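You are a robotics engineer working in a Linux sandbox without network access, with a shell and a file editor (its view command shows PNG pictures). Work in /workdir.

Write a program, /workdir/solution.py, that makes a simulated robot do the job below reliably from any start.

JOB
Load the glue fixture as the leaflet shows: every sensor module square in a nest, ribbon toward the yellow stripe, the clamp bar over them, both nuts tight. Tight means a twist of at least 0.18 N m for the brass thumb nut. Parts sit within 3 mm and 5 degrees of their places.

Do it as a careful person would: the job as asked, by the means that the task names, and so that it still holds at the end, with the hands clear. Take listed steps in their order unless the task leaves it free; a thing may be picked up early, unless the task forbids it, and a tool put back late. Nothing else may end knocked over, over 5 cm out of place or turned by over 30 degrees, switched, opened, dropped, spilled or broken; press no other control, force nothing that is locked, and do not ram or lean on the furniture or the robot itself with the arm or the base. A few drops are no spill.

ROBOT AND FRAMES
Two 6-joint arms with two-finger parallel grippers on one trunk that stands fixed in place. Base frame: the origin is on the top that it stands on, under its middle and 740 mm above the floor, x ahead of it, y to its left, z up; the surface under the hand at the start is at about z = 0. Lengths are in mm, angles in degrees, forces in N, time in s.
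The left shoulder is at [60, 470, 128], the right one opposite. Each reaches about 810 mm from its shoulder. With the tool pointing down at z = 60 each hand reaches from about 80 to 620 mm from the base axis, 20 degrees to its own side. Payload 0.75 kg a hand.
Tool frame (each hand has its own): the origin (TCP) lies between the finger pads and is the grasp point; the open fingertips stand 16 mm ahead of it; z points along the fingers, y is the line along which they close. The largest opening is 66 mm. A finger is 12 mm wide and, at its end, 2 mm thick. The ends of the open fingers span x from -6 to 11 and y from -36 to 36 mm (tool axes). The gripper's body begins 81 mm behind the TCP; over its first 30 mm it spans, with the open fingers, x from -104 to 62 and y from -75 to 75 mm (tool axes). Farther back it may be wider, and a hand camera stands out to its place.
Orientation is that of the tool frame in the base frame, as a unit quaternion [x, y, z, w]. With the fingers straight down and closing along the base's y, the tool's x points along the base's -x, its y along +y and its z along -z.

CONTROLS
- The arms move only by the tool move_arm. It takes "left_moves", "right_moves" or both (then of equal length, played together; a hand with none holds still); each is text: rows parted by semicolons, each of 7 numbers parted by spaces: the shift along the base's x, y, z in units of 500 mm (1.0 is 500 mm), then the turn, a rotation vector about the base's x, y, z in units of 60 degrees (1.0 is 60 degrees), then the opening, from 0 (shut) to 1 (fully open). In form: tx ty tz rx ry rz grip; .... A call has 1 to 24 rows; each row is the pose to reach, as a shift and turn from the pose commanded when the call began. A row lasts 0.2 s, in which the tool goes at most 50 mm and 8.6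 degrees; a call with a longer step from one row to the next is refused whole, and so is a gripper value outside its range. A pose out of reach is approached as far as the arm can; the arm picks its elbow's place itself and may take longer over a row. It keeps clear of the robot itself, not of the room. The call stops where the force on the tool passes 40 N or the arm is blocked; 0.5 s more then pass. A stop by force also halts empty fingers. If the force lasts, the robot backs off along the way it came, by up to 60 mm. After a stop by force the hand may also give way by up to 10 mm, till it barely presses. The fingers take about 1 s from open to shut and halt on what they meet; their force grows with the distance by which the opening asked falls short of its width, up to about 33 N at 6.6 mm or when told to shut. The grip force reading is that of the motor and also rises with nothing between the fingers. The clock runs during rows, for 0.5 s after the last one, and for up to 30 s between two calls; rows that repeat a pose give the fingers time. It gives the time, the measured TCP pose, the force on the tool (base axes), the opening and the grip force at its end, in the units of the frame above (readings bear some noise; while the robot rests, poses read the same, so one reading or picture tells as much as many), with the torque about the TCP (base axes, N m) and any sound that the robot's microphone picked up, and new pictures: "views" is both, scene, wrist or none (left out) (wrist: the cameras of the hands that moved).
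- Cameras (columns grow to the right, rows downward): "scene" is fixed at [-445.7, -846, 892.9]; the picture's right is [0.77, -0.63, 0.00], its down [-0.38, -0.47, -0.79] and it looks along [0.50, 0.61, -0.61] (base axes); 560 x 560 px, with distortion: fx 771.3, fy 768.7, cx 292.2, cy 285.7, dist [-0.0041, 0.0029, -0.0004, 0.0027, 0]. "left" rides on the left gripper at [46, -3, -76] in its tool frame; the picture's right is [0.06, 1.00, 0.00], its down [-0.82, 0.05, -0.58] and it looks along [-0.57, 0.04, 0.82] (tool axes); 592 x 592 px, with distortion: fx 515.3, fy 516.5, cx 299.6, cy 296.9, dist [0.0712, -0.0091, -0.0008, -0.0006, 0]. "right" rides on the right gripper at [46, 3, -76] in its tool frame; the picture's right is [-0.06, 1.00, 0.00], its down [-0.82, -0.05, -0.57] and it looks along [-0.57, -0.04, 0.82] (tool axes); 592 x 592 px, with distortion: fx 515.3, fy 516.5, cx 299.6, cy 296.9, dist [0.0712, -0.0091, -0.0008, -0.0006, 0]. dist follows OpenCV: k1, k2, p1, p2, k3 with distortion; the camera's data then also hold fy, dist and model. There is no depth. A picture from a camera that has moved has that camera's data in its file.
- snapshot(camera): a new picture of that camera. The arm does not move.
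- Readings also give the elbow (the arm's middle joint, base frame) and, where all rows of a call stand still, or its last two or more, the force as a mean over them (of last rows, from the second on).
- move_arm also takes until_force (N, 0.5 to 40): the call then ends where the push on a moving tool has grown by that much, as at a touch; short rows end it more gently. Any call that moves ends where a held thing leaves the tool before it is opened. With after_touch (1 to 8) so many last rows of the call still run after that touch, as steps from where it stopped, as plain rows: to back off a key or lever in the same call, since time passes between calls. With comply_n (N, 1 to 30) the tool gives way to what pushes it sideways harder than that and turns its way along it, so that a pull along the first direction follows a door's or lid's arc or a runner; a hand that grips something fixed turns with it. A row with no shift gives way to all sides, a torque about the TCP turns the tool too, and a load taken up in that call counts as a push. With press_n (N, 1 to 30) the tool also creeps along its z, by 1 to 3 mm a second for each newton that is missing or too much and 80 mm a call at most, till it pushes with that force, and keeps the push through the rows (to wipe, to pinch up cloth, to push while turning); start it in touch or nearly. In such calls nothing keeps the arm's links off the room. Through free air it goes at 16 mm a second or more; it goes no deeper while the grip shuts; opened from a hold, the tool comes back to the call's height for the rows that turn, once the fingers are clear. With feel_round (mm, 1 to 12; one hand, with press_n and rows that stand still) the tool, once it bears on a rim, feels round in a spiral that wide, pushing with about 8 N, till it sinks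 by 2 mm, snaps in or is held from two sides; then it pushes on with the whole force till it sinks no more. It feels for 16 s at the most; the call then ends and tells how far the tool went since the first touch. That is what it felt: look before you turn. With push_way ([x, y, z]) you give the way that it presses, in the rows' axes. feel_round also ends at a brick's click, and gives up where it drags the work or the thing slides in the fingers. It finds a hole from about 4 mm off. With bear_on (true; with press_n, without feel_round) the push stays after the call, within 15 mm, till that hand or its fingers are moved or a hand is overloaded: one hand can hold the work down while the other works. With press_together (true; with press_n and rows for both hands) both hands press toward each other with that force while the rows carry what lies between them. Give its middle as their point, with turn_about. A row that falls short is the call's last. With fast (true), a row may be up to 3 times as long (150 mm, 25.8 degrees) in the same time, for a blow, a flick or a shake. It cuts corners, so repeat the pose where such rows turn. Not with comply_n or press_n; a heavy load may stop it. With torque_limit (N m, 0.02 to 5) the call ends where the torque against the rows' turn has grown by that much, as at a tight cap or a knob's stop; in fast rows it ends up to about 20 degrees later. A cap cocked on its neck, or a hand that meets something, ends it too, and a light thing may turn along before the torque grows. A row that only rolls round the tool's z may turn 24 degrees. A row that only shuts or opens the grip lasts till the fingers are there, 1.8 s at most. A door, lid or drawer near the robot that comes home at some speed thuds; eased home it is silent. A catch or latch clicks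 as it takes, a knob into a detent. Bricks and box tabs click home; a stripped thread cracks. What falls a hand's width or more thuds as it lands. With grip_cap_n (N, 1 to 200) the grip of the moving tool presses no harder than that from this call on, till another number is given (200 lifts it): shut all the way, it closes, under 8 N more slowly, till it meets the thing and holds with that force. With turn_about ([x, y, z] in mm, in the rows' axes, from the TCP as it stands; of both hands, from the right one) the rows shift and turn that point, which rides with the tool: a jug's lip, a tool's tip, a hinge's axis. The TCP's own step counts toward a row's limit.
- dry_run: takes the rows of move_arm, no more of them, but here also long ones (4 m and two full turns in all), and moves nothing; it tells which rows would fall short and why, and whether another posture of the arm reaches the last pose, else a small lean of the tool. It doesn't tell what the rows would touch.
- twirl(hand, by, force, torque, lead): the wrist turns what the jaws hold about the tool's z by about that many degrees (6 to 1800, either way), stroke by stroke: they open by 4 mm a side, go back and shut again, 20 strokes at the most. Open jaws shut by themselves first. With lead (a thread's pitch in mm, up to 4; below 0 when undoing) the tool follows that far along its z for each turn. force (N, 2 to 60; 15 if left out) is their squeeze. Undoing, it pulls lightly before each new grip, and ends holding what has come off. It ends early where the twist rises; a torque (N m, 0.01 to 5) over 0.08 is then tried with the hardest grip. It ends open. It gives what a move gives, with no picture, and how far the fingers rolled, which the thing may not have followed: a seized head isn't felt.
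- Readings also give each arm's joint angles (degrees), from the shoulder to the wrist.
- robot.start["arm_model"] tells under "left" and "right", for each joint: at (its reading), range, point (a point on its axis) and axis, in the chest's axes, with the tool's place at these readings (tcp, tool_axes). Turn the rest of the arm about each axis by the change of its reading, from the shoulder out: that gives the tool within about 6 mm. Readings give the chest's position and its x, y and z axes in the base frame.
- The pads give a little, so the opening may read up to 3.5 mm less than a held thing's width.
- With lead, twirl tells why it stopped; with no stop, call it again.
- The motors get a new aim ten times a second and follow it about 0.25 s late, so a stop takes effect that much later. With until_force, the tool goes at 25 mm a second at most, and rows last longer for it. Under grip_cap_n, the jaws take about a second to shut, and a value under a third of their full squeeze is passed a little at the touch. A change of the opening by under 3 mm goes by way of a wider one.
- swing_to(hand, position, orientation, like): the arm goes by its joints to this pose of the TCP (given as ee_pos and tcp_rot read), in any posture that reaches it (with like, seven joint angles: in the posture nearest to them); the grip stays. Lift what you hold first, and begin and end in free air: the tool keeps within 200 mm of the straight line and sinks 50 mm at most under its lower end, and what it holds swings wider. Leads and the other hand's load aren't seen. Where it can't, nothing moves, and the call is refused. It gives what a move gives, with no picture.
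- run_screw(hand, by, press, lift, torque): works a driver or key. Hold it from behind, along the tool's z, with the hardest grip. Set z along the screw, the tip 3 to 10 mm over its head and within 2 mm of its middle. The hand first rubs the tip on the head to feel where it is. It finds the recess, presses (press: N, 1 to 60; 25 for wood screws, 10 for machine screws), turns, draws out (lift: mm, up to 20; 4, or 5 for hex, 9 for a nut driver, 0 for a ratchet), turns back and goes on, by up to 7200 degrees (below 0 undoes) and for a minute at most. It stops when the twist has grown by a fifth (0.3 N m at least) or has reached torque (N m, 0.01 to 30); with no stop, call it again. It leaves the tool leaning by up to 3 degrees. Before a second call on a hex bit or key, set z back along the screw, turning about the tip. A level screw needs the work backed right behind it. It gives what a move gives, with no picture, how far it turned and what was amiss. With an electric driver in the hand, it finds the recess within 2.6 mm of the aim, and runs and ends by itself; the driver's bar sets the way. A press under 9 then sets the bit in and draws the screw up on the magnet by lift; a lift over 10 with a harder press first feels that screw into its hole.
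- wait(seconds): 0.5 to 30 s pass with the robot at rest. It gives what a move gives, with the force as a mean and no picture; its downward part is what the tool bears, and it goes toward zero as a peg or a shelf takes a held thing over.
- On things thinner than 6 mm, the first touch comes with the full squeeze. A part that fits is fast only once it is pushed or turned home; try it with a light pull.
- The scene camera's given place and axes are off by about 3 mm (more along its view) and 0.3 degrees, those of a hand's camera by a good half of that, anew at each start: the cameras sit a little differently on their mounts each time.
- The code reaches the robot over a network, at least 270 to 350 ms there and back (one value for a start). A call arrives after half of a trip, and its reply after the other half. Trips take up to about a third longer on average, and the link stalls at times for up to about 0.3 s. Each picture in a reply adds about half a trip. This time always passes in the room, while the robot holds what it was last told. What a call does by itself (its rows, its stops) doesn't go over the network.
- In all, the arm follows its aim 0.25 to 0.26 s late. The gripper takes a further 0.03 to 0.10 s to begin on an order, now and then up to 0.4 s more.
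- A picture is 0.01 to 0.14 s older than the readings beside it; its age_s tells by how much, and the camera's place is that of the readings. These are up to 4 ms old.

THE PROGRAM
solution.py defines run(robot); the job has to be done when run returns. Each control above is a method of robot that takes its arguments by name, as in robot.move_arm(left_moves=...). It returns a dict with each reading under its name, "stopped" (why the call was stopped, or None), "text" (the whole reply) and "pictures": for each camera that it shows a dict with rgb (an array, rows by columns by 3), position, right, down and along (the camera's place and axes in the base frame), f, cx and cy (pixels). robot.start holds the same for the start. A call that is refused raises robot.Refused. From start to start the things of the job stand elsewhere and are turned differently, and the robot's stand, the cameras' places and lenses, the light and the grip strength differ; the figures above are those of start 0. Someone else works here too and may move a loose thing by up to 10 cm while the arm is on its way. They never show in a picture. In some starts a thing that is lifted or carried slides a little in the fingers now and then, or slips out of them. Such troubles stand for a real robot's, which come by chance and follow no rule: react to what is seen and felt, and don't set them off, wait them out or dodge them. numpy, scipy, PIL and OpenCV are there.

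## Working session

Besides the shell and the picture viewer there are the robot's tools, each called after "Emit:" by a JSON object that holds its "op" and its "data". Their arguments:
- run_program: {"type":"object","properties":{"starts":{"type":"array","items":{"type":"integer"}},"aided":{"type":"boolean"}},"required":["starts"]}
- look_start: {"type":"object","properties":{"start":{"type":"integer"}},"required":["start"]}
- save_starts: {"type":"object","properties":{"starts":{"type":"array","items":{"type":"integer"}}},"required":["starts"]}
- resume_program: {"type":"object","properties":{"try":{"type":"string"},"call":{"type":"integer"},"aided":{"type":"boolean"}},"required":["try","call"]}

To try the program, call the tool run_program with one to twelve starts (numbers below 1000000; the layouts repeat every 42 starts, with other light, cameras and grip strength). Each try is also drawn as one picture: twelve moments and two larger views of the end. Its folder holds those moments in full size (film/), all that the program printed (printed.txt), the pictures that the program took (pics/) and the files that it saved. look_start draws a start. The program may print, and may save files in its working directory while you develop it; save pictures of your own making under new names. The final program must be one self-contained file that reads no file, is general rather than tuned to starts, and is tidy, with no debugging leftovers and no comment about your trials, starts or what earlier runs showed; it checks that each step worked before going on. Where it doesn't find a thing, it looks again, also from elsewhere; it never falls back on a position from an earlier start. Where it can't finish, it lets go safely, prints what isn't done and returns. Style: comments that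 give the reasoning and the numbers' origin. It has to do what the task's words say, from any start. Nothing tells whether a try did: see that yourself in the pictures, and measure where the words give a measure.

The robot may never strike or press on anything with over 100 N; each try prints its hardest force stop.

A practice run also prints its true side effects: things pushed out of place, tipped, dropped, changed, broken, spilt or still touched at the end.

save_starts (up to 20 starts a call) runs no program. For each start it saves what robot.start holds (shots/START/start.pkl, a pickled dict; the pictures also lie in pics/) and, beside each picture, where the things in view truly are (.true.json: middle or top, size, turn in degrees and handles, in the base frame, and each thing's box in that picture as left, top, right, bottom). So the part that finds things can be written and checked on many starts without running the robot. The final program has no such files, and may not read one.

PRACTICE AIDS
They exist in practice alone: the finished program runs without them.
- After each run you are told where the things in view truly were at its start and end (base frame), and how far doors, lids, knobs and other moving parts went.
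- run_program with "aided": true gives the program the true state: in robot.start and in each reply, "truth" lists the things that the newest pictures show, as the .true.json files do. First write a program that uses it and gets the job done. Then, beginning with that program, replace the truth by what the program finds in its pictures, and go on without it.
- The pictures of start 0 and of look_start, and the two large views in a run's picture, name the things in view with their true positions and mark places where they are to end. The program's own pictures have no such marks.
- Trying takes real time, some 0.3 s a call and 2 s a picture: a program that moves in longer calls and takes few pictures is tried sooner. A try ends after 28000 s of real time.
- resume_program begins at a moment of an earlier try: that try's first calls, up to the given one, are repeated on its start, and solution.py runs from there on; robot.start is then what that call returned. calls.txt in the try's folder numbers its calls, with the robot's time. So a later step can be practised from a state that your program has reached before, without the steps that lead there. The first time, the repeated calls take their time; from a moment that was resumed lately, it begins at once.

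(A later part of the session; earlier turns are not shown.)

```bash
cd /workdir && cat src/30_fitting.py src/35_kinematics.py
```

```text
# ---------------------------------------------------------------- fitting a shape to a picture


class Outline:
    """The points where a shape at pose T (in the camera) should show a change of colour in the picture."""

    def __init__(self, picture, shape, T, others=(), spacing=4.0):
        e, eye = shape.edges, np.r_[inv(T)[:3, 3], 1]
        e = e[(e[:, 6:10] @ eye > 0) != (e[:, 10:14] @ eye > 0)]  # one face seen, the other not
        a, b = apply(T, e[:, :3]), apply(T, e[:, 3:6])
        length = np.linalg.norm(unit(a) - unit(b), axis=1) * picture.f
        count = np.where(length > 1, np.ceil(length / spacing), 0).astype(int)
        ids = np.repeat(np.arange(len(e)), count)
        share = (np.arange(len(ids)) - np.repeat(np.cumsum(count) - count, count) + 0.5) / count[ids]
        e = e[ids]
        points = e[:, :3] + share[:, None] * (e[:, 3:6] - e[:, :3])
        seen = apply(T, points)
        keep = (seen[:, 2] > 20) & picture.inside(picture.project(seen), 3)
        e, points, seen = e[keep], points[keep], seen[keep]
        pixels, piece = picture.project(seen), e[:, 14].astype(int)
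        along = unit(picture.project(apply(T, points + 0.1 * unit(e[:, 3:6] - e[:, :3]))) - pixels)
        normal = np.c_[along[:, 1], -along[:, 0]]
        middle = picture.project(apply(T, points + 0.1 * unit(shape.spheres[piece, :3] - points)))
        normal *= -np.sign(((middle - pixels) * normal).sum(1))[:, None]  # outward from the piece
        keep = np.zeros(len(points), bool)
        contrast = np.zeros((len(points), 3))
        if len(points):
            # Keep a point only if its piece is in sight just inside it and something else shows just outside.
            rays = picture.rays(np.vstack([pixels - 1.2 * normal, pixels + 1.2 * normal]))
            inner, outer = cast([(shape, T), *others], rays)[1].reshape(2, -1)
            depth = cast([(shape, T), *others], picture.rays(pixels + 0.3 * normal))[0]
            contrast = picture.palette[outer] - picture.palette[inner]
            keep = ((inner == shape.material[piece]) & (depth > np.linalg.norm(seen, axis=1) - 0.8)
                    & (np.linalg.norm(contrast, axis=1) > 0.25))
        self.points, self.pixels, self.normal = points[keep], pixels[keep], normal[keep]
        self.contrast, self.piece = contrast[keep], piece[keep]

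    def __len__(self):
        return len(self.points)

    def response(self, picture, steps):
        """How well the picture shows each point's change of colour at these steps along its normal (about 0 to 1)."""
        along = np.c_[self.normal[:, 1], -self.normal[:, 0]]
        places = self.pixels[:, None] + self.normal[:, None] * np.r_[steps[0] - 1, steps, steps[-1] + 1][:, None]
        colour = sum(picture.sample(places + k * along[:, None]) for k in (-1, 0, 1)) / 3
        level = cv2.blur(colour, (7, 1)) + 8
        change = colour[:, 2:] - colour[:, :-2]
        way = unit(self.contrast)[:, None]
        relative = change / level[:, 1:-1]
        fitting = (relative * way).sum(2)
        fitting -= 0.5 * np.linalg.norm(relative - fitting[..., None] * way, axis=2)
        # The peak's place is read from the plain change, which unlike the relative one is not drawn to the dark side.
        return fitting / (0.5 * np.linalg.norm(self.contrast, axis=1)[:, None]), (change * way).sum(2)

    def search(self, picture, reach):
        """The offset along each normal to the best matching edge, and that match's weight."""
        steps = np.arange(-reach - 1, reach + 2.0)
        match, change = self.response(picture, steps)
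        peak = (change[:, 1:-1] >= change[:, :-2]) & (change[:, 1:-1] > change[:, 2:])
        worth = np.clip(match[:, 1:-1], 0, 0.7) * peak * np.exp(-0.5 * (steps[1:-1] / (0.8 * reach)) ** 2)
        rows, k = np.arange(len(self)), worth.argmax(1) + 1
        before, at, after = change[rows, k - 1], change[rows, k], change[rows, k + 1]
        offset = steps[k] + np.clip(0.5 * (before - after) / np.minimum(before - 2 * at + after, -1e-6), -0.5, 0.5)
        return offset, np.clip((match[rows, k] - 0.08) / 0.35, 0, 1) * (worth.max(1) > 0)


class Fit:
    """A fitted pose T in the camera, the share of the outline found there, and the pose's covariance."""

    def __init__(self, T, share=0.0, count=0, covariance=None):
        self.T, self.share, self.count = T, share, count
        self.covariance = np.eye(6) * 1e4 if covariance is None else covariance


def fit(picture, shape, T, others=(), prior=None, spread=(30, 30, 30, 10, 10, 10), reaches=(10, 7, 5, 3, 3, 2)):
    """Moves a shape from T till its outline lies on the picture's edges.

    `spread` tells how far (mm, degrees, in the shape's own axes) it may lie from the pose `prior`.
    """
    prior = T if prior is None else prior
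    pull = np.diag(1 / np.square(np.array(spread, float)))
    for reach in reaches:
        line = Outline(picture, shape, T, others)
        if len(line) < 12:
            return Fit(T)
        offset, weight = line.search(picture, reach)
        goal = ((line.pixels + line.normal * offset[:, None]) * line.normal).sum(1)

        def across(U):
            return (picture.project(apply(U, line.points)) * line.normal).sum(1)

        for scale in (reach, 0.6 * reach, 0.4 * reach):
            now = across(T)
            J = np.stack([across(T @ pose(d[:3], d[3:])) - now for d in 0.01 * np.eye(6)], 1) / 0.01
            miss = goal - now
            # Neighbouring points err alike, so each counts as a measurement good to 1.5 px only.
            w = weight / (1 + (miss / max(scale, 0.8)) ** 2) ** 2 / 1.5 ** 2
            away = inv(prior) @ T
            information = J.T @ (J * w[:, None]) + pull
            step = np.linalg.solve(information, J.T @ (w * miss) - pull @ np.r_[away[:3, 3], turn_of(away)])
            T = T @ pose(step[:3], step[3:])
    # The shapes are good to 0.5 mm, which from close by is more than the edges' 1.5 px.
    found = (weight > 0.25) & (np.abs(goal - across(T)) < np.maximum(1.5, 0.5 * picture.f / apply(T, line.points)[:, 2]))
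    return Fit(T, found.mean(), int(found.sum()), np.linalg.inv(information))


def nut_edges():
    """The nut's sharp edges as pairs of points: the bore's mouth, and three rims with 24 teeth each."""
    rings = []
    for radii, z, count in (((3.35, 3.35), 15, 16), ((12.3, 11.7), 15, 48), ((13, 12.35), 14.3, 48), ((13, 12.35), 5.7, 48)):
        a, r = np.arange(count + 1) * 2 * np.pi / count, np.resize(radii, count + 1)
        points = np.c_[r * np.cos(a), r * np.sin(a), np.full(count + 1, z)]
        rings.append(np.stack([points[:-1], points[1:]], 1))
    return np.vstack(rings)


def fit_teeth(picture, T, rough):
    """The pose of a nut seen from close by, `rough` mm about T. It mirrors its surroundings, so any edge counts.

    The share tells how far the best pose stands out from the others: about 1 for a nut, under 0.7 for none.
    """
    edges, eye = nut_edges(), inv(T)[:3, 3]
    middles = edges.mean(1)
    edges = edges[(middles[:, 2] > 10) | (((eye - middles) * unit(middles * (1, 1, 0))).sum(1) > 15)] - (0, 0, 15)
    top, sight = T @ pose((0, 0, 15)), unit(eye - (0, 0, 15))
    slopes = [cv2.Sobel(picture.image, -1, dx, 1 - dx) / 8 for dx in (1, 0)]

    def varied(x):
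        """x holds shifts in the top's plane and along the line of sight, and a turn; each unit is about a pixel."""
        return top @ pose(0.2 * np.r_[x[:2], 0] + x[2] * sight, x[3:])

    def strength(x, shifts=np.zeros((1, 2))):
        a, b = np.moveaxis(picture.project(apply(varied(x), edges)), 1, 0)
        places = np.stack([a + t * (b - a) for t in (0.2, 0.5, 0.8)]).reshape(1, -1, 2) + shifts[:, None]
        gx, gy = (picture.sample(places, slope).reshape(len(shifts), 3, -1, 3).mean(1) for slope in slopes)
        along = unit(b - a)
        return np.sqrt(np.linalg.norm(gx * along[:, 1:] - gy * along[:, :1], axis=2)).mean(1)

    def grid(half, step):
        line = np.arange(-half, half + step, step) * picture.f / top[2, 3]
        return np.stack(np.meshgrid(line, line), -1).reshape(-1, 2)

    shifts = grid(rough, 0.3)
    starts = [np.array([0, 0, depth, 0, 0, yaw]) for depth in np.linspace(-rough, rough, 3) * 0.7 for yaw in range(0, 15, 3)]
    coarse = np.array([strength(x, shifts) for x in starts])
    found = []
    for k in np.argsort(-coarse.max(1))[:3]:
        ray = inv(top)[:3, :3] @ picture.rays(picture.project(top[:3, 3]) + shifts[coarse[k].argmax()])[0]
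        start = starts[k] + np.r_[(inv(top)[:2, 3] - ray[:2] * inv(top)[2, 3] / ray[2]) / 0.2, 0, 0, 0, 0]
        simplex = start + 1.5 * np.vstack([np.zeros(6), np.eye(6)])
        found.append(minimize(lambda x: -strength(x)[0], start, method="Nelder-Mead",
                              options={"initial_simplex": simplex, "xatol": 0.1, "fatol": 1e-3}))
    best = min(found, key=lambda result: result.fun)
    U = varied(best.x) @ pose((0, 0, -15))
    return Fit(U @ flat(0, 0, 0, -yaw_of(inv(T) @ U)), -0.55 * (best.fun / np.median(strength(best.x, grid(6, 1))) + 1), len(edges))


# ---------------------------------------------------------------- kinematics
# Joints: waist, shoulder, elbow, forearm roll, wrist pitch, wrist roll. Lengths and ranges are those of
# robot.start["arm_model"]. `side` is +1 for the left arm and -1 for the right, its mirror image.
SHOULDER = np.array([60.0, 470.0, 128.0])
UPPER_ARM, FOREARM, HAND = (59.55, 0.0, 300.0), 300.0, 200.0
JOINT_LOW = np.array([-175, -104, 2, -175, -105, -175.0])
JOINT_HIGH = np.array([175, 70, 178, 175, 126, 175.0])
DOWN = pose(turn=(0, 180, 0))  # fingers down, closing along y, the camera on the -x side
FLANGE = pose(turn=(0, 90, 0))  # from the wrist's axes to the tool's


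def about(axis, angle, shift=(0, 0, 0)):
    c, s = np.cos(np.radians(angle)), np.sin(np.radians(angle))
    i, j = (axis + 1) % 3, (axis + 2) % 3
    T = np.eye(4)
    T[i, i], T[i, j], T[j, i], T[j, j] = c, -s, s, c
    T[:3, 3] = shift
    return T


def elbow_frame(side, q):
    return about(2, -side * q[0], SHOULDER * (1, side, 1)) @ about(1, q[1]) @ about(1, q[2] - 90, UPPER_ARM)


def forward(side, q):
    wrist = about(0, -side * q[3], (FOREARM, 0, 0)) @ about(1, q[4]) @ about(0, -side * q[5])
    return elbow_frame(side, q) @ wrist @ about(1, 90, (HAND, 0, 0))


def inverse(side, T):
    """The joint angles (elbow up, wrist bent down) for a tool pose, or None where the arm is too short."""
    x, y, z = T[:3, 3] - HAND * T[:3, 2] - SHOULDER * (1, side, 1)
    upper, bend = norm(UPPER_ARM), np.degrees(np.arctan2(UPPER_ARM[0], UPPER_ARM[2]))
    cosine = (x * x + y * y + z * z - upper ** 2 - FOREARM ** 2) / (2 * upper * FOREARM)
    if abs(cosine) >= 1:
        return None
    fold = np.arccos(cosine)
    lean = np.arctan2(np.hypot(x, y), z) - np.arctan2(FOREARM * np.sin(fold), upper + FOREARM * cosine)
    q = [-side * np.degrees(np.arctan2(y, x)), np.degrees(lean) - bend, np.degrees(fold) + bend]
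    R = elbow_frame(side, q)[:3, :3].T @ T[:3, :3] @ FLANGE[:3, :3].T
    a, b, c = np.degrees([np.arctan2(R[1, 0], -R[2, 0]), np.arccos(np.clip(R[0, 0], -1, 1)),
                          np.arctan2(R[0, 1], R[0, 2])])
    return np.array(q + [-side * a, b, -side * c])


def outward_of(side, T):
    """The level line from the arm's shoulder to a pose."""
    return (T[:3, 3] - SHOULDER * (1, side, 1)) * (1, 1, 0)


def difference(A, B):
    """Shift and turn, in base axes, from pose B to pose A."""
    return np.r_[A[:3, 3] - B[:3, 3], turn_of(A @ inv(B))]


def jacobian(side, q, frame=np.eye(4)):
    """How a frame on the tool shifts and turns per degree of each joint."""
    here = forward(side, q) @ frame
    return np.stack([difference(forward(side, q + step) @ frame, here) / 0.01 for step in 0.01 * np.eye(6)], 1)


def reach(side, T, margin=6.0):
    """As inverse, but None also where a joint would come within `margin` degrees of its end or the elbow of straight."""
    q = inverse(side, T)
    fine = q is not None and (q > JOINT_LOW + margin).all() and (q < JOINT_HIGH - margin).all()
    return q if fine and q[2] > 22 + 2 * margin and q[4] > 5 else None
```

```bash
cd /workdir && cat src/40_arm.py src/45_views.py
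```

```text
# ---------------------------------------------------------------- arms
FULL_OPENING = 66.0
ROW_SHIFT, ROW_TURN = 36.0, 6.5  # three quarters of what a row may do
SLOW = 0.06  # the pace of fine moves, 2 mm a row: a jerk would scatter the joints over their dead bands


class Trouble(Exception):
    """A step did not work; the caller looks again and tries anew."""


def sag(q):
    """By how many degrees the arm's weight bends each joint. This and `friction` are fitted to their lag in free air."""
    upper, fore = np.sin(np.radians([q[1] + 11, q[1] + q[2]]))  # the links' levers
    return np.array([0, 0.94 * upper + 0.6 * fore, 0.45 * fore, 0, 0, 0])


def friction(q):
    """Half of each joint's dead band, which widens with its load; a tenth is left off, so that moves end short."""
    return 0.9 * (np.array([0.17, 0.16, 0.26, 0.12, 0.1, 0.13]) + np.array([0, 0.57, 0.29, 0, 0, 0]) * np.abs(sag(q)))


def rows_between(A, B):
    d = difference(B, A)
    return max(norm(d[:3]) / ROW_SHIFT, norm(d[3:]) / ROW_TURN)


def subdivided(path, step):
    """The joint angles along a path after its first point, no joint changing by more than `step` at a time."""
    return [a + t * (b - a) for a, b in zip(path, path[1:])
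            for t in np.linspace(0, 1, int(np.abs(b - a).max() / step) + 2)[1:]]


class Arm:
    """One arm. `joints` and `tool` tell where it truly is: its readings plus the offsets found with the camera."""

    def __init__(self, robot, name):
        self.robot, self.name, self.side = robot, name, 1 if name == "left" else -1
        self.offsets = np.zeros(6)
        self.lead = np.zeros(6)  # how far the command stands ahead of the joints, their sag left aside
        self.push = np.zeros(6)  # the part of that lead which presses on something
        self.facing = DOWN  # the commanded orientation: the sum of all turns since the start, when it is straight down
        self.opening = FULL_OPENING
        self.load = None  # the thing in the fingers, with its pose in the tool's frame
        self.bench = np.array(COLOURS["table"], float)
        self.note(robot.start)
        # The camera sits a little differently on its mount than it is given, so find the fingers in its picture.
        picture = Picture(robot.start["pictures"][name])
        given = inv(forward(self.side, self.read)) @ picture.pose
        fingers = fit(picture, finger_shape(self.width), inv(given), spread=(2, 2, 2, 0.2, 0.2, 0.2),
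                      reaches=(25, 15, 8, 4, 3, 2))
        self.mount = inv(fingers.T) if fingers.share > 0.4 else given

    def note(self, reply):
        # The third of the seven angles is a dummy. They are rounded to 0.1 degree; the tool's place is finer.
        q = np.delete(reply[self.name + "_joint angles"], 2)
        rest = reply[self.name + "_ee_pos"] - forward(self.side, q)[:3, 3]
        self.read, self.width = q + np.linalg.pinv(jacobian(self.side, q)[:3]) @ rest, reply[self.name + "_width"]
        self.borne = reply[self.name + "_wrist_force"][2]
        self.torque = -forward(self.side, q)[:3, 2] @ reply[self.name + "_moment"]  # against a clockwise turn
        return reply

    @property
    def joints(self):
        return self.read + self.offsets

    @property
    def tool(self):
        return forward(self.side, self.joints)

    @property
    def twist(self):
        """The last joint's angle, counted clockwise."""
        return -self.side * self.read[5]

    @property
    def aim(self):
        """Where the tool would go if what it presses on gave way."""
        return forward(self.side, self.joints + self.push)

    def rows(self, moves):
        rows = np.c_[np.array(moves) / np.repeat((500, 60), 3), np.full(len(moves), self.opening / FULL_OPENING)]
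        return {self.name + "_moves": ";".join(" ".join(f"{v:.5f}" for v in row) for row in rows)}

    def moves(self, commands):
        """Joint commands (as read, the lead included) as shifts and turns from the last command."""
        origin, *poses = [forward(self.side, q - sag(q)) for q in [self.read + self.lead, *commands]]
        return [difference(T, origin) for T in poses]

    def allowed(self, T):
        """Asks the robot, which keeps a margin of its own from the arm's base, whether it would go to a pose near it."""
        outward = unit(outward_of(self.side, T))
        ends = [inverse(self.side, moved(T, *(out * outward + (0, 0, up)))) for out, up in ((130, 80), (-3, -3))]
        if any(q is None for q in ends):
            return False
        path = np.vstack([np.linspace(self.joints, ends[0], 12), np.linspace(*ends, 8)]) - self.offsets
        short = self.robot.dry_run(**self.rows(self.moves(path))).get(self.name + " hand would fall short") or ""
        return str(len(path)) not in short.split("(")[0].replace(",", " ").split()

    def play(self, moves, **options):
        """Sends rows of shifts and turns. A stop puts the command where the tool is, so the sag becomes a lead."""
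        try:
            reply = self.note(self.robot.move_arm(**self.rows(moves), **options))
        except self.robot.Refused as refusal:
            raise Trouble(f"the {self.name} arm refused a move ({refusal})") from None
        self.facing = pose(turn=moves[-1][3:]) @ self.facing
        stopped = reply["stopped"] or "out of reach" in reply["text"] and "out of reach"
        if stopped:
            self.facing, self.lead, self.push = forward(self.side, self.read), sag(self.read), np.zeros(6)
            if "torque_limit" not in options or "torque" not in stopped:
                raise Trouble(f"the {self.name} arm was stopped ({stopped})")
        return reply

    def send(self, commands, **options):
        reply = self.play(self.moves(commands), **options)
        self.lead = commands[-1] - self.read
        return reply

    def roll(self, angle, step=20, **options):
        """Turns the last joint alone, clockwise as seen from behind, and tells whether a twist stopped it.

        The axis is the commanded one: about the sagging tool's own axis the other joints would have to move too.
        """
        calls = int(abs(angle) / step / 23) + 1
        for _ in range(calls):
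            turns, before = np.linspace(0, angle / calls, int(abs(angle) / calls / step) + 2)[1:], self.read
            if self.play([np.r_[0, 0, 0, turn * self.facing[:3, 2]] for turn in turns], **options)["stopped"]:
                return True
            self.lead[:5] += (before - self.read)[:5]
        return False

    def relax(self):
        """Takes the command back to the joints. Nothing moves, but the arm neither presses nor creeps any more."""
        self.send([self.read + share * self.lead for share in (0.67, 0.33, 0)])
        self.lead, self.push = np.zeros((2, 6))

    def follow(self, path, touching=False, pace=1.0):
        """Moves through true joint angles, each joint's command leading by its friction.

        In touch, the way that was not gone is kept as the push. In free air it is forgotten, so that the next move
        corrects it.
        """
        before, commands, last, way = self.read, [self.read + self.lead], self.joints + self.push, np.zeros(6)
        for q in subdivided([last, *path], 2.0):
            moving = np.abs(q - last) > np.maximum(0.05, friction(q) / 5)
            way, last = np.where(moving, np.sign(q - last), way), np.where(moving, q, last)
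            commands.append(q - self.offsets + np.where(way, way * friction(q), self.lead - self.push))
        poses = [forward(self.side, q) for q in commands]
        length = np.cumsum([0] + [rows_between(a, b) + 1e-6 for a, b in zip(poses, poses[1:])]) / pace
        # Start and end gently: a row covers a third of the usual way, the next two thirds.
        count = int(np.ceil(length[-1] + 2 * min(length[-1], 1)))
        steps = np.minimum(np.minimum(np.arange(1, count + 1), np.arange(count, 0, -1)), 3)
        marks = np.cumsum(steps) / steps.sum() * length[-1]
        commands = np.array([np.interp(marks, length, column) for column in np.transpose(commands)]).T
        for part in np.array_split(commands, np.ceil(count / 22)):
            self.send(part)
        self.push = (path[-1] - self.joints) * touching
        # A joint that has slid stands at the edge of its dead band, wherever it has come to rest.
        band, slid = friction(self.read), way * (self.read - before) > 0.15
        self.lead = self.push + np.where(slid, way * band, np.clip(self.lead - self.push, -band, band))
        if self.borne > 26:  # friction and a light push read up to 19 N; the arm gives by 1 mm for each 1.5 to 2 N
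            self.play([(0, 0, rise, 0, 0, 0) for rise in (5, 10, 15)])
            self.lead, self.push = np.zeros((2, 6))
            raise Trouble(f"the {self.name} hand has met something on its way down")

    def line(self, T):
        """The joint angles along the straight way to a tool pose."""
        here = self.aim
        d = difference(T, here)
        count = int(3 * rows_between(here, T)) + 1
        path = [reach(self.side, pose(here[:3, 3] + t * d[:3], t * d[3:]) @ pose(turn=turn_of(here)), 0)
                for t in np.arange(1, count + 1) / count]
        if any(q is None for q in path):
            raise Trouble(f"the {self.name} arm cannot go straight to {T[:3, 3].round()}")
        return path

    def move(self, T, **options):
        self.follow(self.line(T), **options)

    def settle(self, T):
        """Comes to a pose from above, so that the shoulder, which has by far the most friction, need not turn back."""
        for k in range(5):
            miss = difference(T, self.tool)
            aside = k < 2 and (norm(miss[:2]) > 2.5 or norm(miss[3:]) > 1.5)
            if aside or not -8 < miss[2] < 1.5:
                self.move(moved(T, z=4), pace=2 * SLOW)
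            elif miss[2] < -1.2:
                self.move(moved(self.tool, z=miss[2] + 0.3), pace=SLOW)
        self.nudge(T)

    def nudge(self, T, touching=False):
        """Takes out a small miss sideways and in yaw with the wrist alone; the waist slips in steps of over 1 mm."""
        tips, wanted = pose((0, 0, TIP_Z)), [0, 1, 5]
        if not touching:
            self.relax()
        for _ in range(1 if touching else 4):
            miss = difference(T @ tips, self.tool @ tips)[wanted]
            if norm(miss * (1, 1, 2)) < (0.35 if self.load else 0.9):  # open fingers have room to spare
                break
            step = np.linalg.solve(jacobian(self.side, self.joints, tips)[wanted, 3:], miss)
            self.follow([self.joints + self.push + np.r_[0, 0, 0, step]], touching, SLOW / 2)

    def hold(self, **options):
        """One row that stands still."""
        before = self.read
        reply = self.send([self.read + self.lead], **options)
        self.push = (self.push + before - self.read) * self.push.any()
        return reply

    def set_opening(self, opening):
        self.opening = float(np.clip(opening, 0, FULL_OPENING))
        self.hold()

    def look(self):
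        return View(self, self.hold(views="wrist")["pictures"][self.name])


# ---------------------------------------------------------------- finding things by their colours
LIGHT, DARK, YELLOW, BLUE, GREEN = range(5)


def ramp(x, zero, one):
    return np.clip((x - zero) / (one - zero), 0, 1)


class View(Picture):
    """A hand camera's picture. Its place follows the arm's offsets, also those found after it was taken."""

    def __init__(self, arm, data):
        super().__init__(data)
        self.arm, self.read = arm, arm.read
        self.fingers = (finger_shape(arm.width), inv(arm.mount))
        # The green bench top gives the white balance. Its excess of green is the same in warm and in cold light.
        r, g, b = np.moveaxis(np.log(self.image + 4), 2, 0)
        bench = (np.abs(2 * g - r - b - 0.39) < 0.13) & (np.abs(r - b) < 0.45) & (g > np.log(60))
        if bench.mean() > 0.08:
            arm.bench = np.median(self.image[bench], axis=0)
        r, g, b = np.moveaxis(np.log(self.image * (COLOURS["table"] / arm.bench) + 4), 2, 0)
        level = np.exp((r + g + b) / 3) / np.mean(COLOURS["table"])
        yellow, blue = ramp(r - b, 0.15, 0.35) * ramp(level, 0.35, 0.5), ramp(b - r, 0.3, 0.45)
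        dark = ramp(level, 0.85, 0.65) * np.maximum(ramp(g - r, 0.2, 0.12), ramp(level, 0.55, 0.4))
        green = ramp(g - r, 0.1, 0.18) * (1 - blue) * (1 - dark)
        light = ramp(level, 0.75, 0.95) * (1 - np.maximum(np.maximum(yellow, blue), green))
        self.kinds = [(255 * kind).astype(np.uint8) for kind in (light, dark * (1 - yellow) * (1 - blue), yellow, blue, green)]
        grid = np.stack(np.meshgrid(np.arange(2, self.width, 4), np.arange(2, self.height, 4)), -1)
        covered = np.isfinite(cast([self.fingers], self.rays(grid))[0]).reshape(grid.shape[:2])
        covered = cv2.dilate(covered.astype(np.uint8), np.ones((3, 3)))
        self.clear = 1 - cv2.resize(covered, (self.width, self.height)).astype(np.float32)

    def hues(self):
        """This view with its hues stressed over its brightness, which misleads where brass glints or a shadow falls."""
        def stressed(colours):
            logs = np.log(colours + 6)
            return 2 * logs - 1.55 * logs.mean(-1, keepdims=True) + 2.5

        view = copy.copy(self)
        view.image = np.exp(stressed(self.image * (COLOURS["table"] / self.arm.bench))).astype(np.float32)
        view.palette = stressed(np.exp(self.palette))
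        return view

    def camera_at(self, offsets):
        return forward(self.arm.side, self.read + offsets) @ self.arm.mount

    @property
    def camera(self):
        return self.camera_at(self.arm.offsets)

    def pixels(self, points):
        return self.project(apply(inv(self.camera), points))

    def shows(self, points):
        """Which of these points are inside the picture and not behind a finger."""
        pixels = self.pixels(points)
        return self.inside(pixels) & (self.sample(pixels[None], self.clear)[0] > 0.5)

    def from_above(self, corner, size, cell, z):
        """The kinds of colour and the visible part of a level patch at height z, as maps indexed [x, y]."""
        x, y = np.meshgrid(*(corner[k] + cell * np.arange(size[k]) for k in (0, 1)), indexing="ij")
        pixels = self.pixels(np.dstack([x, y, np.full_like(x, z)]))
        seen = self.sample(pixels, self.clear) * self.inside(pixels).astype(np.float32)
        return np.dstack([self.sample(pixels, kind) * seen / 255 for kind in self.kinds]), seen


def rect(x, y, half_x, half_y, middle_x=0):
    return (np.abs(x - middle_x) < half_x) & (np.abs(y) < half_y)


# A pattern lists regions of a thing's top view as (kind of colour, whether it should be there, region).
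def fixture_pattern(x, y):
    return [(LIGHT, True, rect(x, y, 46, 136) & ~rect(x, y, 38, 101, 12)), (DARK, True, rect(x, y, 24, 99)),
            (YELLOW, True, rect(x, y, 8, 99, 37)), (LIGHT, False, rect(x, y, 62, 152) & ~rect(x, y, 51, 141))]


def module_pattern(x, y):
    lens = np.hypot(x, y) < 8
    return [(LIGHT, True, rect(x, y, 16, 10) & ~lens), (DARK, True, lens),
            (LIGHT, False, rect(x, y, 24, 18) & ~rect(x, y, 18, 12))]


def bar_pattern(x, y):
    return [(DARK, True, rect(x, y, 22, 129) & ~rect(x, y, 16, 100, 9)), (YELLOW, True, rect(x, y, 3, 100, 20.3)),
            (DARK, False, rect(x, y, 36, 143) & ~rect(x, y, 27, 134))]


def nut_pattern(x, y):
    r = np.hypot(x, y)
    return [(YELLOW, True, (r > 4) & (r < 12)), (YELLOW, False, (r > 17) & (r < 22))]


def tray_pattern(x, y):
    return [(BLUE, True, rect(x, y, 43, 98)), (BLUE, False, rect(x, y, 58, 113) & ~rect(x, y, 47, 102))]


def leaflet_pattern(x, y):
    """Only the foot of the card, since its upper part lies elsewhere in each view."""
    return [(LIGHT, True, rect(x, y, 15, 205, 17)), (GREEN, True, rect(x, y, 15, 205, -17)),
            (GREEN, True, rect(x, y, 12, 240, 10) & (np.abs(y) > 214))]


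class Kind:
    """A kind of thing: its shape and its pattern, which lies at height `top` and is sought on a grid of `cell` mm."""

    def __init__(self, name, shape, pattern=None, top=0, cell=5, yaws=()):
        self.name, self.shape, self.top, self.cell, self.yaws = name, shape, top, cell, yaws
        self.radius = np.hypot(*shape.corners[:, :2].T).max()
        self.low, self.high = shape.corners.min(0), shape.corners.max(0)
        line = cell * np.arange(-(self.radius + 20) // cell + 1, (self.radius + 20) // cell + 1)
        x, y = np.meshgrid(line, line, indexing="ij")
        self.masks = [[(kind, there, (mask / mask.sum()).astype(np.float32))
                       for kind, there, mask in pattern(x * c + y * s, y * c - x * s)]
                      for c, s in zip(np.cos(np.radians(yaws)), np.sin(np.radians(yaws)))]

    def spot(self, views, z=0.0, near=None, within=None, most=6, least=0.1):
        """The best matches of the pattern for a thing standing at height z, as (score, pose), best first."""
        corners = np.vstack([view.on_plane([(u, v) for u in (0, view.width) for v in (0, view.height)], z, view.camera)
                             for view in views])[:, :2]
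        low, high = np.clip((corners.min(0) - self.radius / 2, corners.max(0) + self.radius / 2), *BENCH)
        if near is not None:
            low, high = np.clip((near[:2] - within - self.radius - 15, near[:2] + within + self.radius + 15), low, high)
        size = ((high - low) // self.cell).astype(int) + 1
        kinds, seen = map(sum, zip(*(view.from_above(low, size, self.cell, z + self.top) for view in views)))
        kinds, seen = kinds / np.maximum(seen, 1e-3)[..., None], np.minimum(seen, 1)
        best, yaw = np.zeros((2, *seen.shape))
        for angle, regions in zip(self.yaws, self.masks):
            # What no view shows counts as a poor match, but not as a contradiction.
            score = np.prod([0.3 + cv2.filter2D(((kinds[..., kind] if there else 1 - kinds[..., kind]) - 0.3) * seen,
                                                -1, mask, borderType=cv2.BORDER_CONSTANT)
                             for kind, there, mask in regions], axis=0)
            best, yaw = np.maximum(score, best), np.where(score > best, angle, yaw)
        found = []
        while len(found) < most and best.max() > least:
            i, j = np.unravel_index(best.argmax(), best.shape)
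            place = low + self.cell * np.array([i, j])
            if near is None or norm(place - near[:2]) < within:
                found.append((best[i, j], flat(*place, z, yaw[i, j])))
            cv2.circle(best, (int(j), int(i)), int(max(20, self.radius / 2) / self.cell), 0, -1)
        return found


BENCH = np.array([[-150.0, -750.0], [650.0, 750.0]])  # all that a hand can reach
FIXTURE = Kind("fixture", fixture_shape(), fixture_pattern, 14, 5, np.arange(0, 360, 5))
MODULE = Kind("sensor module", module_shape(), module_pattern, 12, 2, np.arange(0, 180, 15))
BAR = Kind("clamp bar", bar_shape(), bar_pattern, 8, 3, np.arange(0, 360, 3))
NUT = Kind("thumb nut", nut_shape(), nut_pattern, 13, 2, np.zeros(1))
TRAY = Kind("tray", Shape([("tray", box(-45, 45, -100, 100, 0, 8))]), tray_pattern, 8, 3, np.arange(0, 180, 3))
LEAFLET = Kind("leaflet", leaflet_shape(), leaflet_pattern, 0, 4, np.arange(-90, 90, 2))
STAND = Kind("robot's stand", stand_shape())

# How much each kind of colour (light, dark, yellow, blue, green) speaks for a material of the module.
EVIDENCE = np.zeros((len(COLOURS) + 1, 5), np.float32)
EVIDENCE[[MATERIAL[name] for name in ("housing", "lens", "board", "plug")]] = [
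    (1, -0.3, -1, -1, -1), (-0.7, 0.7, 0, -1, -1), (-0.7, 0.2, 0, -1, 0.3), (0, 0, 0, 4, 0)]


def align_module(view, poses, slide=12, half=34):
    """Draws a module as this view would show it in each pose, slides it to match, and returns the poses, best first."""
    middle, z = poses[0][:2, 3], poses[0][2, 3] + MODULE.top
    kinds, _ = view.from_above(middle - half - slide, [2 * (half + slide) + 1] * 2, 1, z)
    x, y = np.meshgrid(*(m + np.arange(-half, half + 1) for m in middle), indexing="ij")
    eye = inv(view.camera)
    rays = unit(apply(eye, np.c_[x.ravel(), y.ravel(), np.full(x.size, z)]))
    found = []
    for T in poses:
        piece = MODULE.shape.cast(eye @ T, rays)[1].reshape(x.shape)
        drawn = EVIDENCE[np.where(piece < 0, -1, MODULE.shape.material[piece])]
        score = sum(cv2.matchTemplate(kinds[..., k].copy(), drawn[..., k].copy(), cv2.TM_CCORR) for k in range(5))
        shift = np.array(np.unravel_index(score.argmax(), score.shape)) - slide
        found.append((score.max() / drawn.max(2).sum(), pose((*shift, 0)) @ T))
    return sorted(found, key=lambda match: -match[0])
```

```bash
cd /workdir && cat src/50_scene.py src/60_planning.py
```

```text
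# ---------------------------------------------------------------- what lies where


class Thing:
    """A thing at pose T. `count` tells on how many outline points that rests; `placed`, that it is where it belongs."""

    def __init__(self, kind, T, count=0):
        self.kind, self.T, self.count, self.placed = kind, T, count, False

    @property
    def place(self):
        return self.T[:3, 3]


class Calibration:
    """A Kalman filter for both arms' joint offsets and the fixture's x, y and yaw, fed with sights of the fixture.

    The offsets drift with the posture and the load, so the newest sight rules where the hand is working.
    """

    def __init__(self, arms, fixture):
        self.arms, self.fixture = arms, fixture
        self.covariance = np.diag(np.r_[np.full(12, 2.0), 100, 100, 20] ** 2)
        self.postures = {}

    def update(self, view, seen):
        arm, k = view.arm, 6 * self.arms.index(view.arm)
        own = slice(k, k + 6)
        travel = norm((view.read - self.postures.get(arm, view.read))[:5])
        self.postures[arm] = view.read
        self.covariance[own, own] += np.eye(6) * (0.06 ** 2 + (0.004 * travel) ** 2)
        prior = np.r_[self.arms[0].offsets, self.arms[1].offsets, self.fixture.place[:2], yaw_of(self.fixture.T)]
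        noise = seen.covariance + np.diag(np.repeat((0.15, 0.05), 3) ** 2)

        def miss(x):
            away = inv(view.camera_at(x[own]) @ seen.T) @ flat(x[12], x[13], 0, x[14])
            return np.r_[away[:3, 3], turn_of(away)]

        x = prior
        for _ in range(3):
            H = np.stack([miss(x + d) - miss(x) for d in 0.01 * np.eye(15)], 1) / 0.01
            gain = self.covariance @ H.T @ np.linalg.inv(H @ self.covariance @ H.T + noise)
            x = prior - gain @ (miss(x) + H @ (prior - x))
        self.covariance -= gain @ H @ self.covariance
        self.arms[0].offsets, self.arms[1].offsets, self.fixture.T = x[:6], x[6:12], flat(x[12], x[13], 0, x[14])


def level(T):
    return flat(*T[:3, 3], yaw_of(T))


# A fit counts as a sight of the thing from this share and number of outline points on. Look-alikes (a nest's rim,
# the trunk's foot, a bar that is matched one window off) stay below.
CONVINCING = {FIXTURE: (0.6, 150), MODULE: (0.5, 25), BAR: (0.62, 100), NUT: (0.8, 18)}


def convincing(kind, seen, expected=False):
    """Where the thing is known to have been, no look-alike is to be feared and less will do."""
    return seen.share > CONVINCING[kind][0] * (0.75 if expected else 1) and seen.count >= CONVINCING[kind][1]


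class Scene:
    """What is known of the bench: the fixture, the leaflet, the tray and the parts that are not in a hand."""

    def __init__(self, arms):
        self.arms, self.things = arms, [Thing(STAND, np.eye(4))]
        self.fixture = self.calibration = None
        self.lost = []  # where parts that have gone missing were last known to be

    def all(self, kind):
        return [thing for thing in self.things if thing.kind is kind]

    def loose(self, kind):
        return [thing for thing in self.all(kind) if not thing.placed]

    def lose(self, part):
        self.things.remove(part)
        self.lost.append(part.place)

    def on_fixture(self, point):
        x, y, _ = apply(inv(self.fixture.T), point)
        return abs(x) < 44 and abs(y) < 134

    def over_fixture(self, part):
        """Whether any of a part lies over the fixture's plate."""
        return any(self.on_fixture(point) for point in apply(part.T, part.kind.shape.corners))

    def on_stud(self, T):
        """Whether a nut at pose T has its bore over a stud."""
        x, y, z = apply(inv(self.fixture.T), T[:3, 3])
        return min(np.hypot(x, y - stud) for stud in STUD_YS) < 3 and COLLAR_TOP < z < STUD_TOP

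    def behind(self, view, leave_out=()):
        """The fingers, their load and the known things near the line of sight, as shapes in the camera."""
        eye, load = inv(view.camera), view.arm.load
        shapes = [(thing.kind.shape, eye @ thing.T) for thing in self.things
                  if thing not in leave_out and thing.kind is not STAND and view.inside(view.pixels(thing.place), -900)]
        if load and load not in leave_out:
            shapes.append((load.kind.shape, inv(view.arm.mount) @ load.T))
        return shapes + [view.fingers]

    def measure(self, view, kind, guesses, spread, leave_out=(), rough=6.0):
        """The best fit from these poses, which may be `rough` mm off."""
        guesses = [inv(view.camera) @ T for T in guesses]
        distance = norm(guesses[0][:3, 3])
        if kind is NUT and distance < 140:
            fits = [fit_teeth(view, T, rough + 1.5) for T in guesses]
        else:
            picture, others = view.hues() if kind in (BAR, NUT) else view, self.behind(view, leave_out)
            reaches = np.geomspace(np.clip(rough * view.f / distance, 5, 24), 2, 6).round().astype(int)
            fits = [fit(picture, kind.shape, T, others, spread=spread, reaches=reaches) for T in guesses]
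        return max(fits, key=lambda f: f.share * np.sqrt(f.count))

    def find_fixture(self, views):
        """Finds the fixture in views whose cameras may still be some centimetres off, and calibrates the arms by it."""
        sights = [(view, self.measure(view, FIXTURE, [T], (30, 30, 30, 10, 10, 10), [self.fixture], 12))
                  for view in views for _, T in FIXTURE.spot([view], most=1, least=0.04)]
        for view, seen in sorted(sights, key=lambda sight: -sight[1].count):
            if seen.share > 0.75 and seen.count > 300:
                if self.fixture is None:
                    self.fixture = Thing(FIXTURE, level(view.camera @ seen.T))
                    self.calibration = Calibration(self.arms, self.fixture)
                    self.things.append(self.fixture)
                if abs(yaw_of(inv(self.fixture.T) @ view.camera @ seen.T)) < 20:
                    self.calibrate(view, seen)

    def calibrate(self, view, seen):
        before = self.fixture.T
        self.calibration.update(view, seen)
        for thing in self.things:
            if thing.placed:
                thing.T = self.fixture.T @ inv(before) @ thing.T

    def locate_hand(self, view):
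        """Sets the arm's offsets by the fixture, and tells whether this view shows enough of it."""
        seen = self.measure(view, FIXTURE, [self.fixture.T], (8, 8, 8, 3, 3, 3), [self.fixture], 4)
        if convincing(FIXTURE, seen):
            self.calibrate(view, seen)
        return convincing(FIXTURE, seen)

    def find_bystanders(self, views):
        """The leaflet and the tray only have to be kept clear of, so their rough places will do."""
        for kind in (LEAFLET, TRAY):
            for _, T in kind.spot(views, most=1, least=0.3):
                self.things = [thing for thing in self.things if thing.kind is not kind] + [Thing(kind, T)]

    def hidden(self, view, point, kinds=(LEAFLET, STAND)):
        """Whether the line of sight to a point meets a thing of these kinds."""
        eye = inv(view.camera)
        shapes = [(thing.kind.shape, eye @ thing.T) for thing in self.things if thing.kind in kinds]
        return np.isfinite(cast(shapes, unit(apply(eye, [point])))[0][0])

    def fit_part(self, view, kind, T, leave_out, expected=False):
        """The part that lies near pose T as this view shows it, or None."""
        guesses, tilt = [T], 10 if self.on_fixture(T[:3, 3]) else 2
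        if kind is MODULE:
            # From afar a module is little more than a grey box, so its ribbon's end is told by trying both.
            matches = align_module(view, [level(T) @ flat(0, 0, 0, yaw) for yaw in range(0, 360, 10)])
            if matches[0][0] < 0.4:
                return None
            guesses = [matches[0][1], next(U for _, U in matches if abs(yaw_of(inv(U) @ matches[0][1])) > 120)]
        spread = (20, 20, 5, tilt, tilt, 0.01 if kind is NUT else 20)
        seen = self.measure(view, kind, guesses, spread, leave_out, 3 if kind is MODULE else 6)
        seen = self.measure(view, kind, [view.camera @ seen.T], spread, leave_out, 2)
        part = Thing(kind, view.camera @ seen.T, seen.count)
        return part if convincing(kind, seen, expected) and tilt_of(part.T) < 8 + 1.5 * tilt else None

    def detect(self, view, kind, near=None, within=None):
        """Adds the loose parts of this kind that the view shows, or betters the places of those already known."""
        eye = view.camera[:3, 3]
        for _, T in kind.spot([view], near=near, within=within, most=2 if kind is BAR else 6):
            # The pattern was sought at table height; along the same line of sight it may lie on the fixture.
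            top = T[:3, 3] + (0, 0, kind.top)
            raised = top + (eye - top) * NEST_FLOOR / (eye - top)[2]
            if self.on_fixture(raised):
                T[:3, 3] = raised - (0, 0, kind.top - 2)
            same = self.at(kind, T)
            # Parts printed on the leaflet do not count.
            if self.hidden(view, top) or any(thing.placed for thing in same):
                continue
            part = self.fit_part(view, kind, T, same)
            same = self.at(kind, part.T) if part else []
            if part and all(part.count > thing.count and not thing.placed for thing in same):
                self.things = [thing for thing in self.things if thing not in same] + [part]

    def at(self, kind, T):
        """The known parts that a part at pose T would be the same as: two of them cannot lie that close."""
        return [thing for thing in self.all(kind) if norm((thing.place - T[:3, 3])[:2]) < min(kind.radius + 8, 90)]

    def gaps(self, balls, leave_out=(), limit=30.0):
        """The distance from these balls to each thing; that to the bystanders less the doubt about their places."""
        doubt = {LEAFLET: 12, TRAY: 2}
        return np.array([limit] + [thing.kind.shape.gap(thing.T, balls, limit + doubt.get(thing.kind, 0))
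                                   - doubt.get(thing.kind, 0) for thing in self.things if thing not in leave_out])


# ---------------------------------------------------------------- planning
CARRY = 66.0  # the fingertips' height on the way: what they hold clears the studs (44) and an askew module (47)
NEAR_BASE = 225.0  # nearer to its shoulder than this, the robot refuses some of a hand's poses


def tips_of(T):
    return apply(T, (TIP_X, 0, TIP_Z))


def raised(T, height=CARRY):
    return moved(T, z=max(height - tips_of(T)[2], 0))


class Grasp:
    """A way to grip a part across `width`: T is the tool's pose in the part's frame. Leaning lengthens the reach.

    The tips are `height` over the part's underside: a module's must end above its nest's rim (4.3 mm), and a nut's
    must reach below its disc (5 mm). A nut sits near the wrist's axis, to be spun; the others between the tips' middles.
    """

    def __init__(self, kind, turn, lean, width, cost=0, along=0):
        self.lean, self.width, self.cost = lean, width, cost + abs(lean) / 6
        height = {MODULE: 6.2, BAR: 2.5, NUT: 2.8}[kind] + 0.06 * abs(lean)
        tips = pose((-0.7 if kind is NUT else -TIP_X, 0, -TIP_Z))
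        self.T = flat(0, along, height, turn) @ pose(turn=(0, lean, 0)) @ DOWN @ tips


LEANS = (0, 12, -12, 24, -24, 36, -36)
GRASPS = {
    MODULE: [Grasp(MODULE, turn, lean, width, cost) for lean in LEANS[:5]
             for turn, width, cost in ((0, 20.3, 0), (180, 20.3, 0), (90, 32.5, 2), (-90, 32.5, 2))],
    BAR: [Grasp(BAR, turn, lean, 45.8) for lean in LEANS[:5] for turn in (90, -90)],
    NUT: [Grasp(NUT, turn, lean, NUT_WIDTH) for lean in LEANS[:3] for turn in range(0, 360, 30)],
}
# These only serve to get a part out of a tight spot: askew, leaning far, or off its middle.
ROUGH_GRASPS = {
    MODULE: [Grasp(MODULE, turn + skew, lean, width, abs(skew) / 5) for lean in LEANS for skew in (0, 15, -15, 30, -30)
             for turn, width in ((0, 20.3), (180, 20.3), (90, 32.5), (-90, 32.5))],
    BAR: [Grasp(BAR, turn, lean, 45.8, abs(along) / 5, along)
          for lean in LEANS for turn in (90, -90) for along in (0, 25, -25, 50, -50, 80, -80)],
    NUT: [Grasp(NUT, turn, lean, NUT_WIDTH) for lean in LEANS[3:] for turn in range(0, 360, 30)],
}


def body_balls(kind):
    """Points that fill a part's bounding box, as balls."""
    lines = [np.linspace(a, b, int((b - a) / 9) + 2) for a, b in zip(kind.low, kind.high)]
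    return np.stack(np.meshgrid(*lines, 0), -1).reshape(-1, 4)


def carried(T, balls):
    return np.c_[apply(T, balls[:, :3]), balls[:, 3]]


class Planner:
    """Chooses hands, grips and ways that the arms can reach and that keep clear of everything known."""

    def __init__(self, scene):
        self.scene = scene
        self.failures = []  # arms and tool poses with which a step has failed

    def gaps(self, arm, q, balls, leave_out=()):
        """The distances from the forearm and from balls that ride with the tool to each thing."""
        forearm = np.array([(x, 0, 0, 36) for x in (150, 200, 250)])
        balls = np.vstack([carried(forward(arm.side, q), balls), carried(elbow_frame(arm.side, q), forearm)])
        return self.scene.gaps(balls, leave_out)

    def strain(self, arm, poses, balls, leave_out=()):
        """What it costs to work in these tool poses: more with little room, a stretched elbow or a wrist near its end."""
        postures = [reach(arm.side, T) for T in poses]
        if any(q is None for q in postures):
            return np.inf
        gaps = np.min([self.gaps(arm, q, balls, leave_out) for q in postures], axis=0)
        stretch = max(ramp(q[2], 62, 34) * 5 + ramp(abs(q[5]), 150, 169) * 3 for q in postures)
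        return np.inf if gaps.min() < 0.3 else stretch + (12 / (gaps + 2) - 12 / 32).sum()

    def access(self, arm, part, T, grasp):
        """The (strain, opening) for gripping a part, or letting it go, where it lies at pose T."""
        tool = T @ grasp.T
        if part.kind is NUT and self.scene.on_stud(T):
            # A leaning hand cannot spin it, and the camera has to look along the fixture to find the stud.
            if grasp.lean or tool[:2, 0] @ unit((T - self.scene.fixture.T)[:2, 3]) < 0.7:
                return np.inf, 0
        cost = grasp.cost / 2 + sum(4 for hand, U in self.failures if hand is arm and rows_between(U, tool) < 1)
        best = (np.inf, 0)
        for room, extra in ((18, 0), (8, 3)):
            if best[0] > cost + extra + 2:
                strain = self.strain(arm, [tool, raised(tool)], hand_balls(grasp.width + room), [part])
                best = min(best, (strain + cost + extra, grasp.width + room))
        refused = np.isfinite(best[0]) and norm(outward_of(arm.side, tool)) < NEAR_BASE and not arm.allowed(tool)
        return (np.inf, 0) if refused else best

    def options(self, part, T):
        """The strain of each arm with each grasp."""
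        return np.array([[self.access(arm, part, T, grasp)[0] for grasp in GRASPS[part.kind]] for arm in self.scene.arms])

    def direct(self, part, starts, ends):
        """The best (cost, arm, grasp) from the options at the start and at the end."""
        grasps = GRASPS[part.kind]
        if part.kind is NUT:  # it is round, so the hand may arrive turned any way
            leans = np.array([grasp.lean for grasp in grasps])
            ends = np.transpose([ends[:, leans == lean].min(1) for lean in leans])
        hand, k = np.unravel_index((starts + ends).argmin(), starts.shape)
        return (starts + ends)[hand, k], self.scene.arms[hand], grasps[k]

    def free_spots(self, part, places):
        """Poses on the table at these places where the part would lie well clear of all else, with their costs."""
        yaws = (0,) if part.kind is NUT else (0, 180, 30, 210, -30, 150, 60, 240, -60, 120, 90, -90)
        spots = [flat(x, y, 0, yaw_of(self.scene.fixture.T) + yaw) for x, y in places for yaw in yaws
                 if norm((x, abs(y)) - SHOULDER[:2]) > NEAR_BASE + 15]
        balls = body_balls(part.kind)
        gaps = [self.scene.gaps(carried(T, balls[balls[:, 2] == 0]), [part]).min() for T in spots]
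        return [((30 - gap) / 5, T) for gap, T in zip(gaps, spots) if gap > 12]

    def transfer(self, part, goal):
        """The next move toward a goal as (cost, arm, grasp, spot): straight there, or to a spot where it is taken anew."""
        starts, ends = self.options(part, part.T), self.options(part, goal)
        best = (*self.direct(part, starts, ends), None)
        relay = 8  # the cost of setting down and picking up once more
        if best[0] > relay + 4 and np.isfinite(starts).any() and np.isfinite(ends).any():
            # Both hands reach a band along the middle of the bench.
            spots = self.free_spots(part, [(x, y) for x in range(90, 400, 30) for y in range(-90, 91, 30)])
            spots.sort(key=lambda spot: spot[0] + np.hypot(spot[1][0, 3] - 60, abs(spot[1][1, 3]) + 470) / 20)
            for k, (cost, T) in enumerate(spots):
                if k > 12 and np.isfinite(best[0]) or k > 80:
                    break
                between = self.options(part, T)
                first, second = self.direct(part, starts, between), self.direct(part, between, ends)
                total = relay + cost + first[0] + second[0]
                if total < best[0]:
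                    best = (total, *first[1:], T)
        return best

    def route(self, arm, T):
        """Joint angles from where the arm is to a tool pose, drawing the hand in and up as far as things require."""
        start, goal = arm.joints, reach(arm.side, T, 0)
        if goal is None:
            raise Trouble(f"the {arm.name} arm does not reach {T[:3, 3].round()}")
        balls = hand_balls(arm.width)[::-1]
        if arm.load:
            balls = np.vstack([balls, carried(arm.load.T, body_balls(arm.load.kind))])
        needed = np.minimum(np.minimum(self.gaps(arm, start, balls), self.gaps(arm, goal, balls)) - 2, 10)

        def drawn(q, radius, rise):
            U = forward(arm.side, q)
            out = outward_of(arm.side, U)
            return reach(arm.side, moved(U, *(unit(out) * (np.clip(norm(out), *radius) - norm(out)) + (0, 0, rise))), 0)

        def sweep(a, b):
            """The joints move evenly, but the height is held to its straight course."""
            heights = forward(arm.side, a)[2, 3], forward(arm.side, b)[2, 3]
            path = subdivided([a, b], 4.0)
            poses = [forward(arm.side, q) for q in path]
            return [reach(arm.side, moved(U, z=np.interp(k + 1, (0, len(path)), heights) - U[2, 3]), 0)
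                    for k, U in enumerate(poses)]

        for rise in (0, 40, 100, 200):
            for radius in ((NEAR_BASE, 999), (NEAR_BASE, 450), (270, 380), (300, 300), (0, 999)):
                corners = [start, drawn(start, radius, rise), drawn(goal, radius, rise), goal]
                if any(q is None for q in corners):
                    continue
                path = [q for a, b in zip(corners, corners[1:]) for q in sweep(a, b)]
                if all(q is not None and (self.gaps(arm, q, balls) > needed).all() for q in path):
                    return path
        raise Trouble(f"the {arm.name} arm finds no clear way to {T[:3, 3].round()}")

    def stroke(self, arm):
        """The least and the greatest twist of the wrist through which the gripper's body can spin where it is."""
        def room(twist):
            return self.gaps(arm, np.r_[arm.joints[:5], -arm.side * twist], balls[balls[:, 3] > 0]).min()

        balls = hand_balls(FULL_OPENING)
        needed = min(12, room(arm.twist) - 5)
        blocked = [twist for twist in range(-180, 181, 10) if abs(twist) > 170 or room(twist) < needed]
        return max(t for t in blocked if t < arm.twist) + 20, min(t for t in blocked if t > arm.twist) - 20

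    def viewpoint(self, arm, point, distance, roll):
        """The best (cost, tool pose) that shows a point steeply and clear of the fingers, the wrist near this roll."""
        sight = arm.mount[:3, :3] @ unit(np.array([0, -0.2, 1]))
        balls, best = hand_balls(FULL_OPENING), (np.inf, None)
        for lean in (-22, -5, 10):
            for heading in range(0, 360, 30):
                T = flat(0, 0, 0, heading) @ pose(turn=(0, -lean, 0)) @ DOWN
                T[:3, 3] = point - T[:3, :3] @ (arm.mount[:3, 3] + distance * sight)
                cost = self.strain(arm, [T], balls) + abs(lean + 22) / 10
                if np.isfinite(cost):
                    best = min(best, (cost + abs(reach(arm.side, T)[5] - roll) / 25, T), key=lambda b: b[0])
        return best
```

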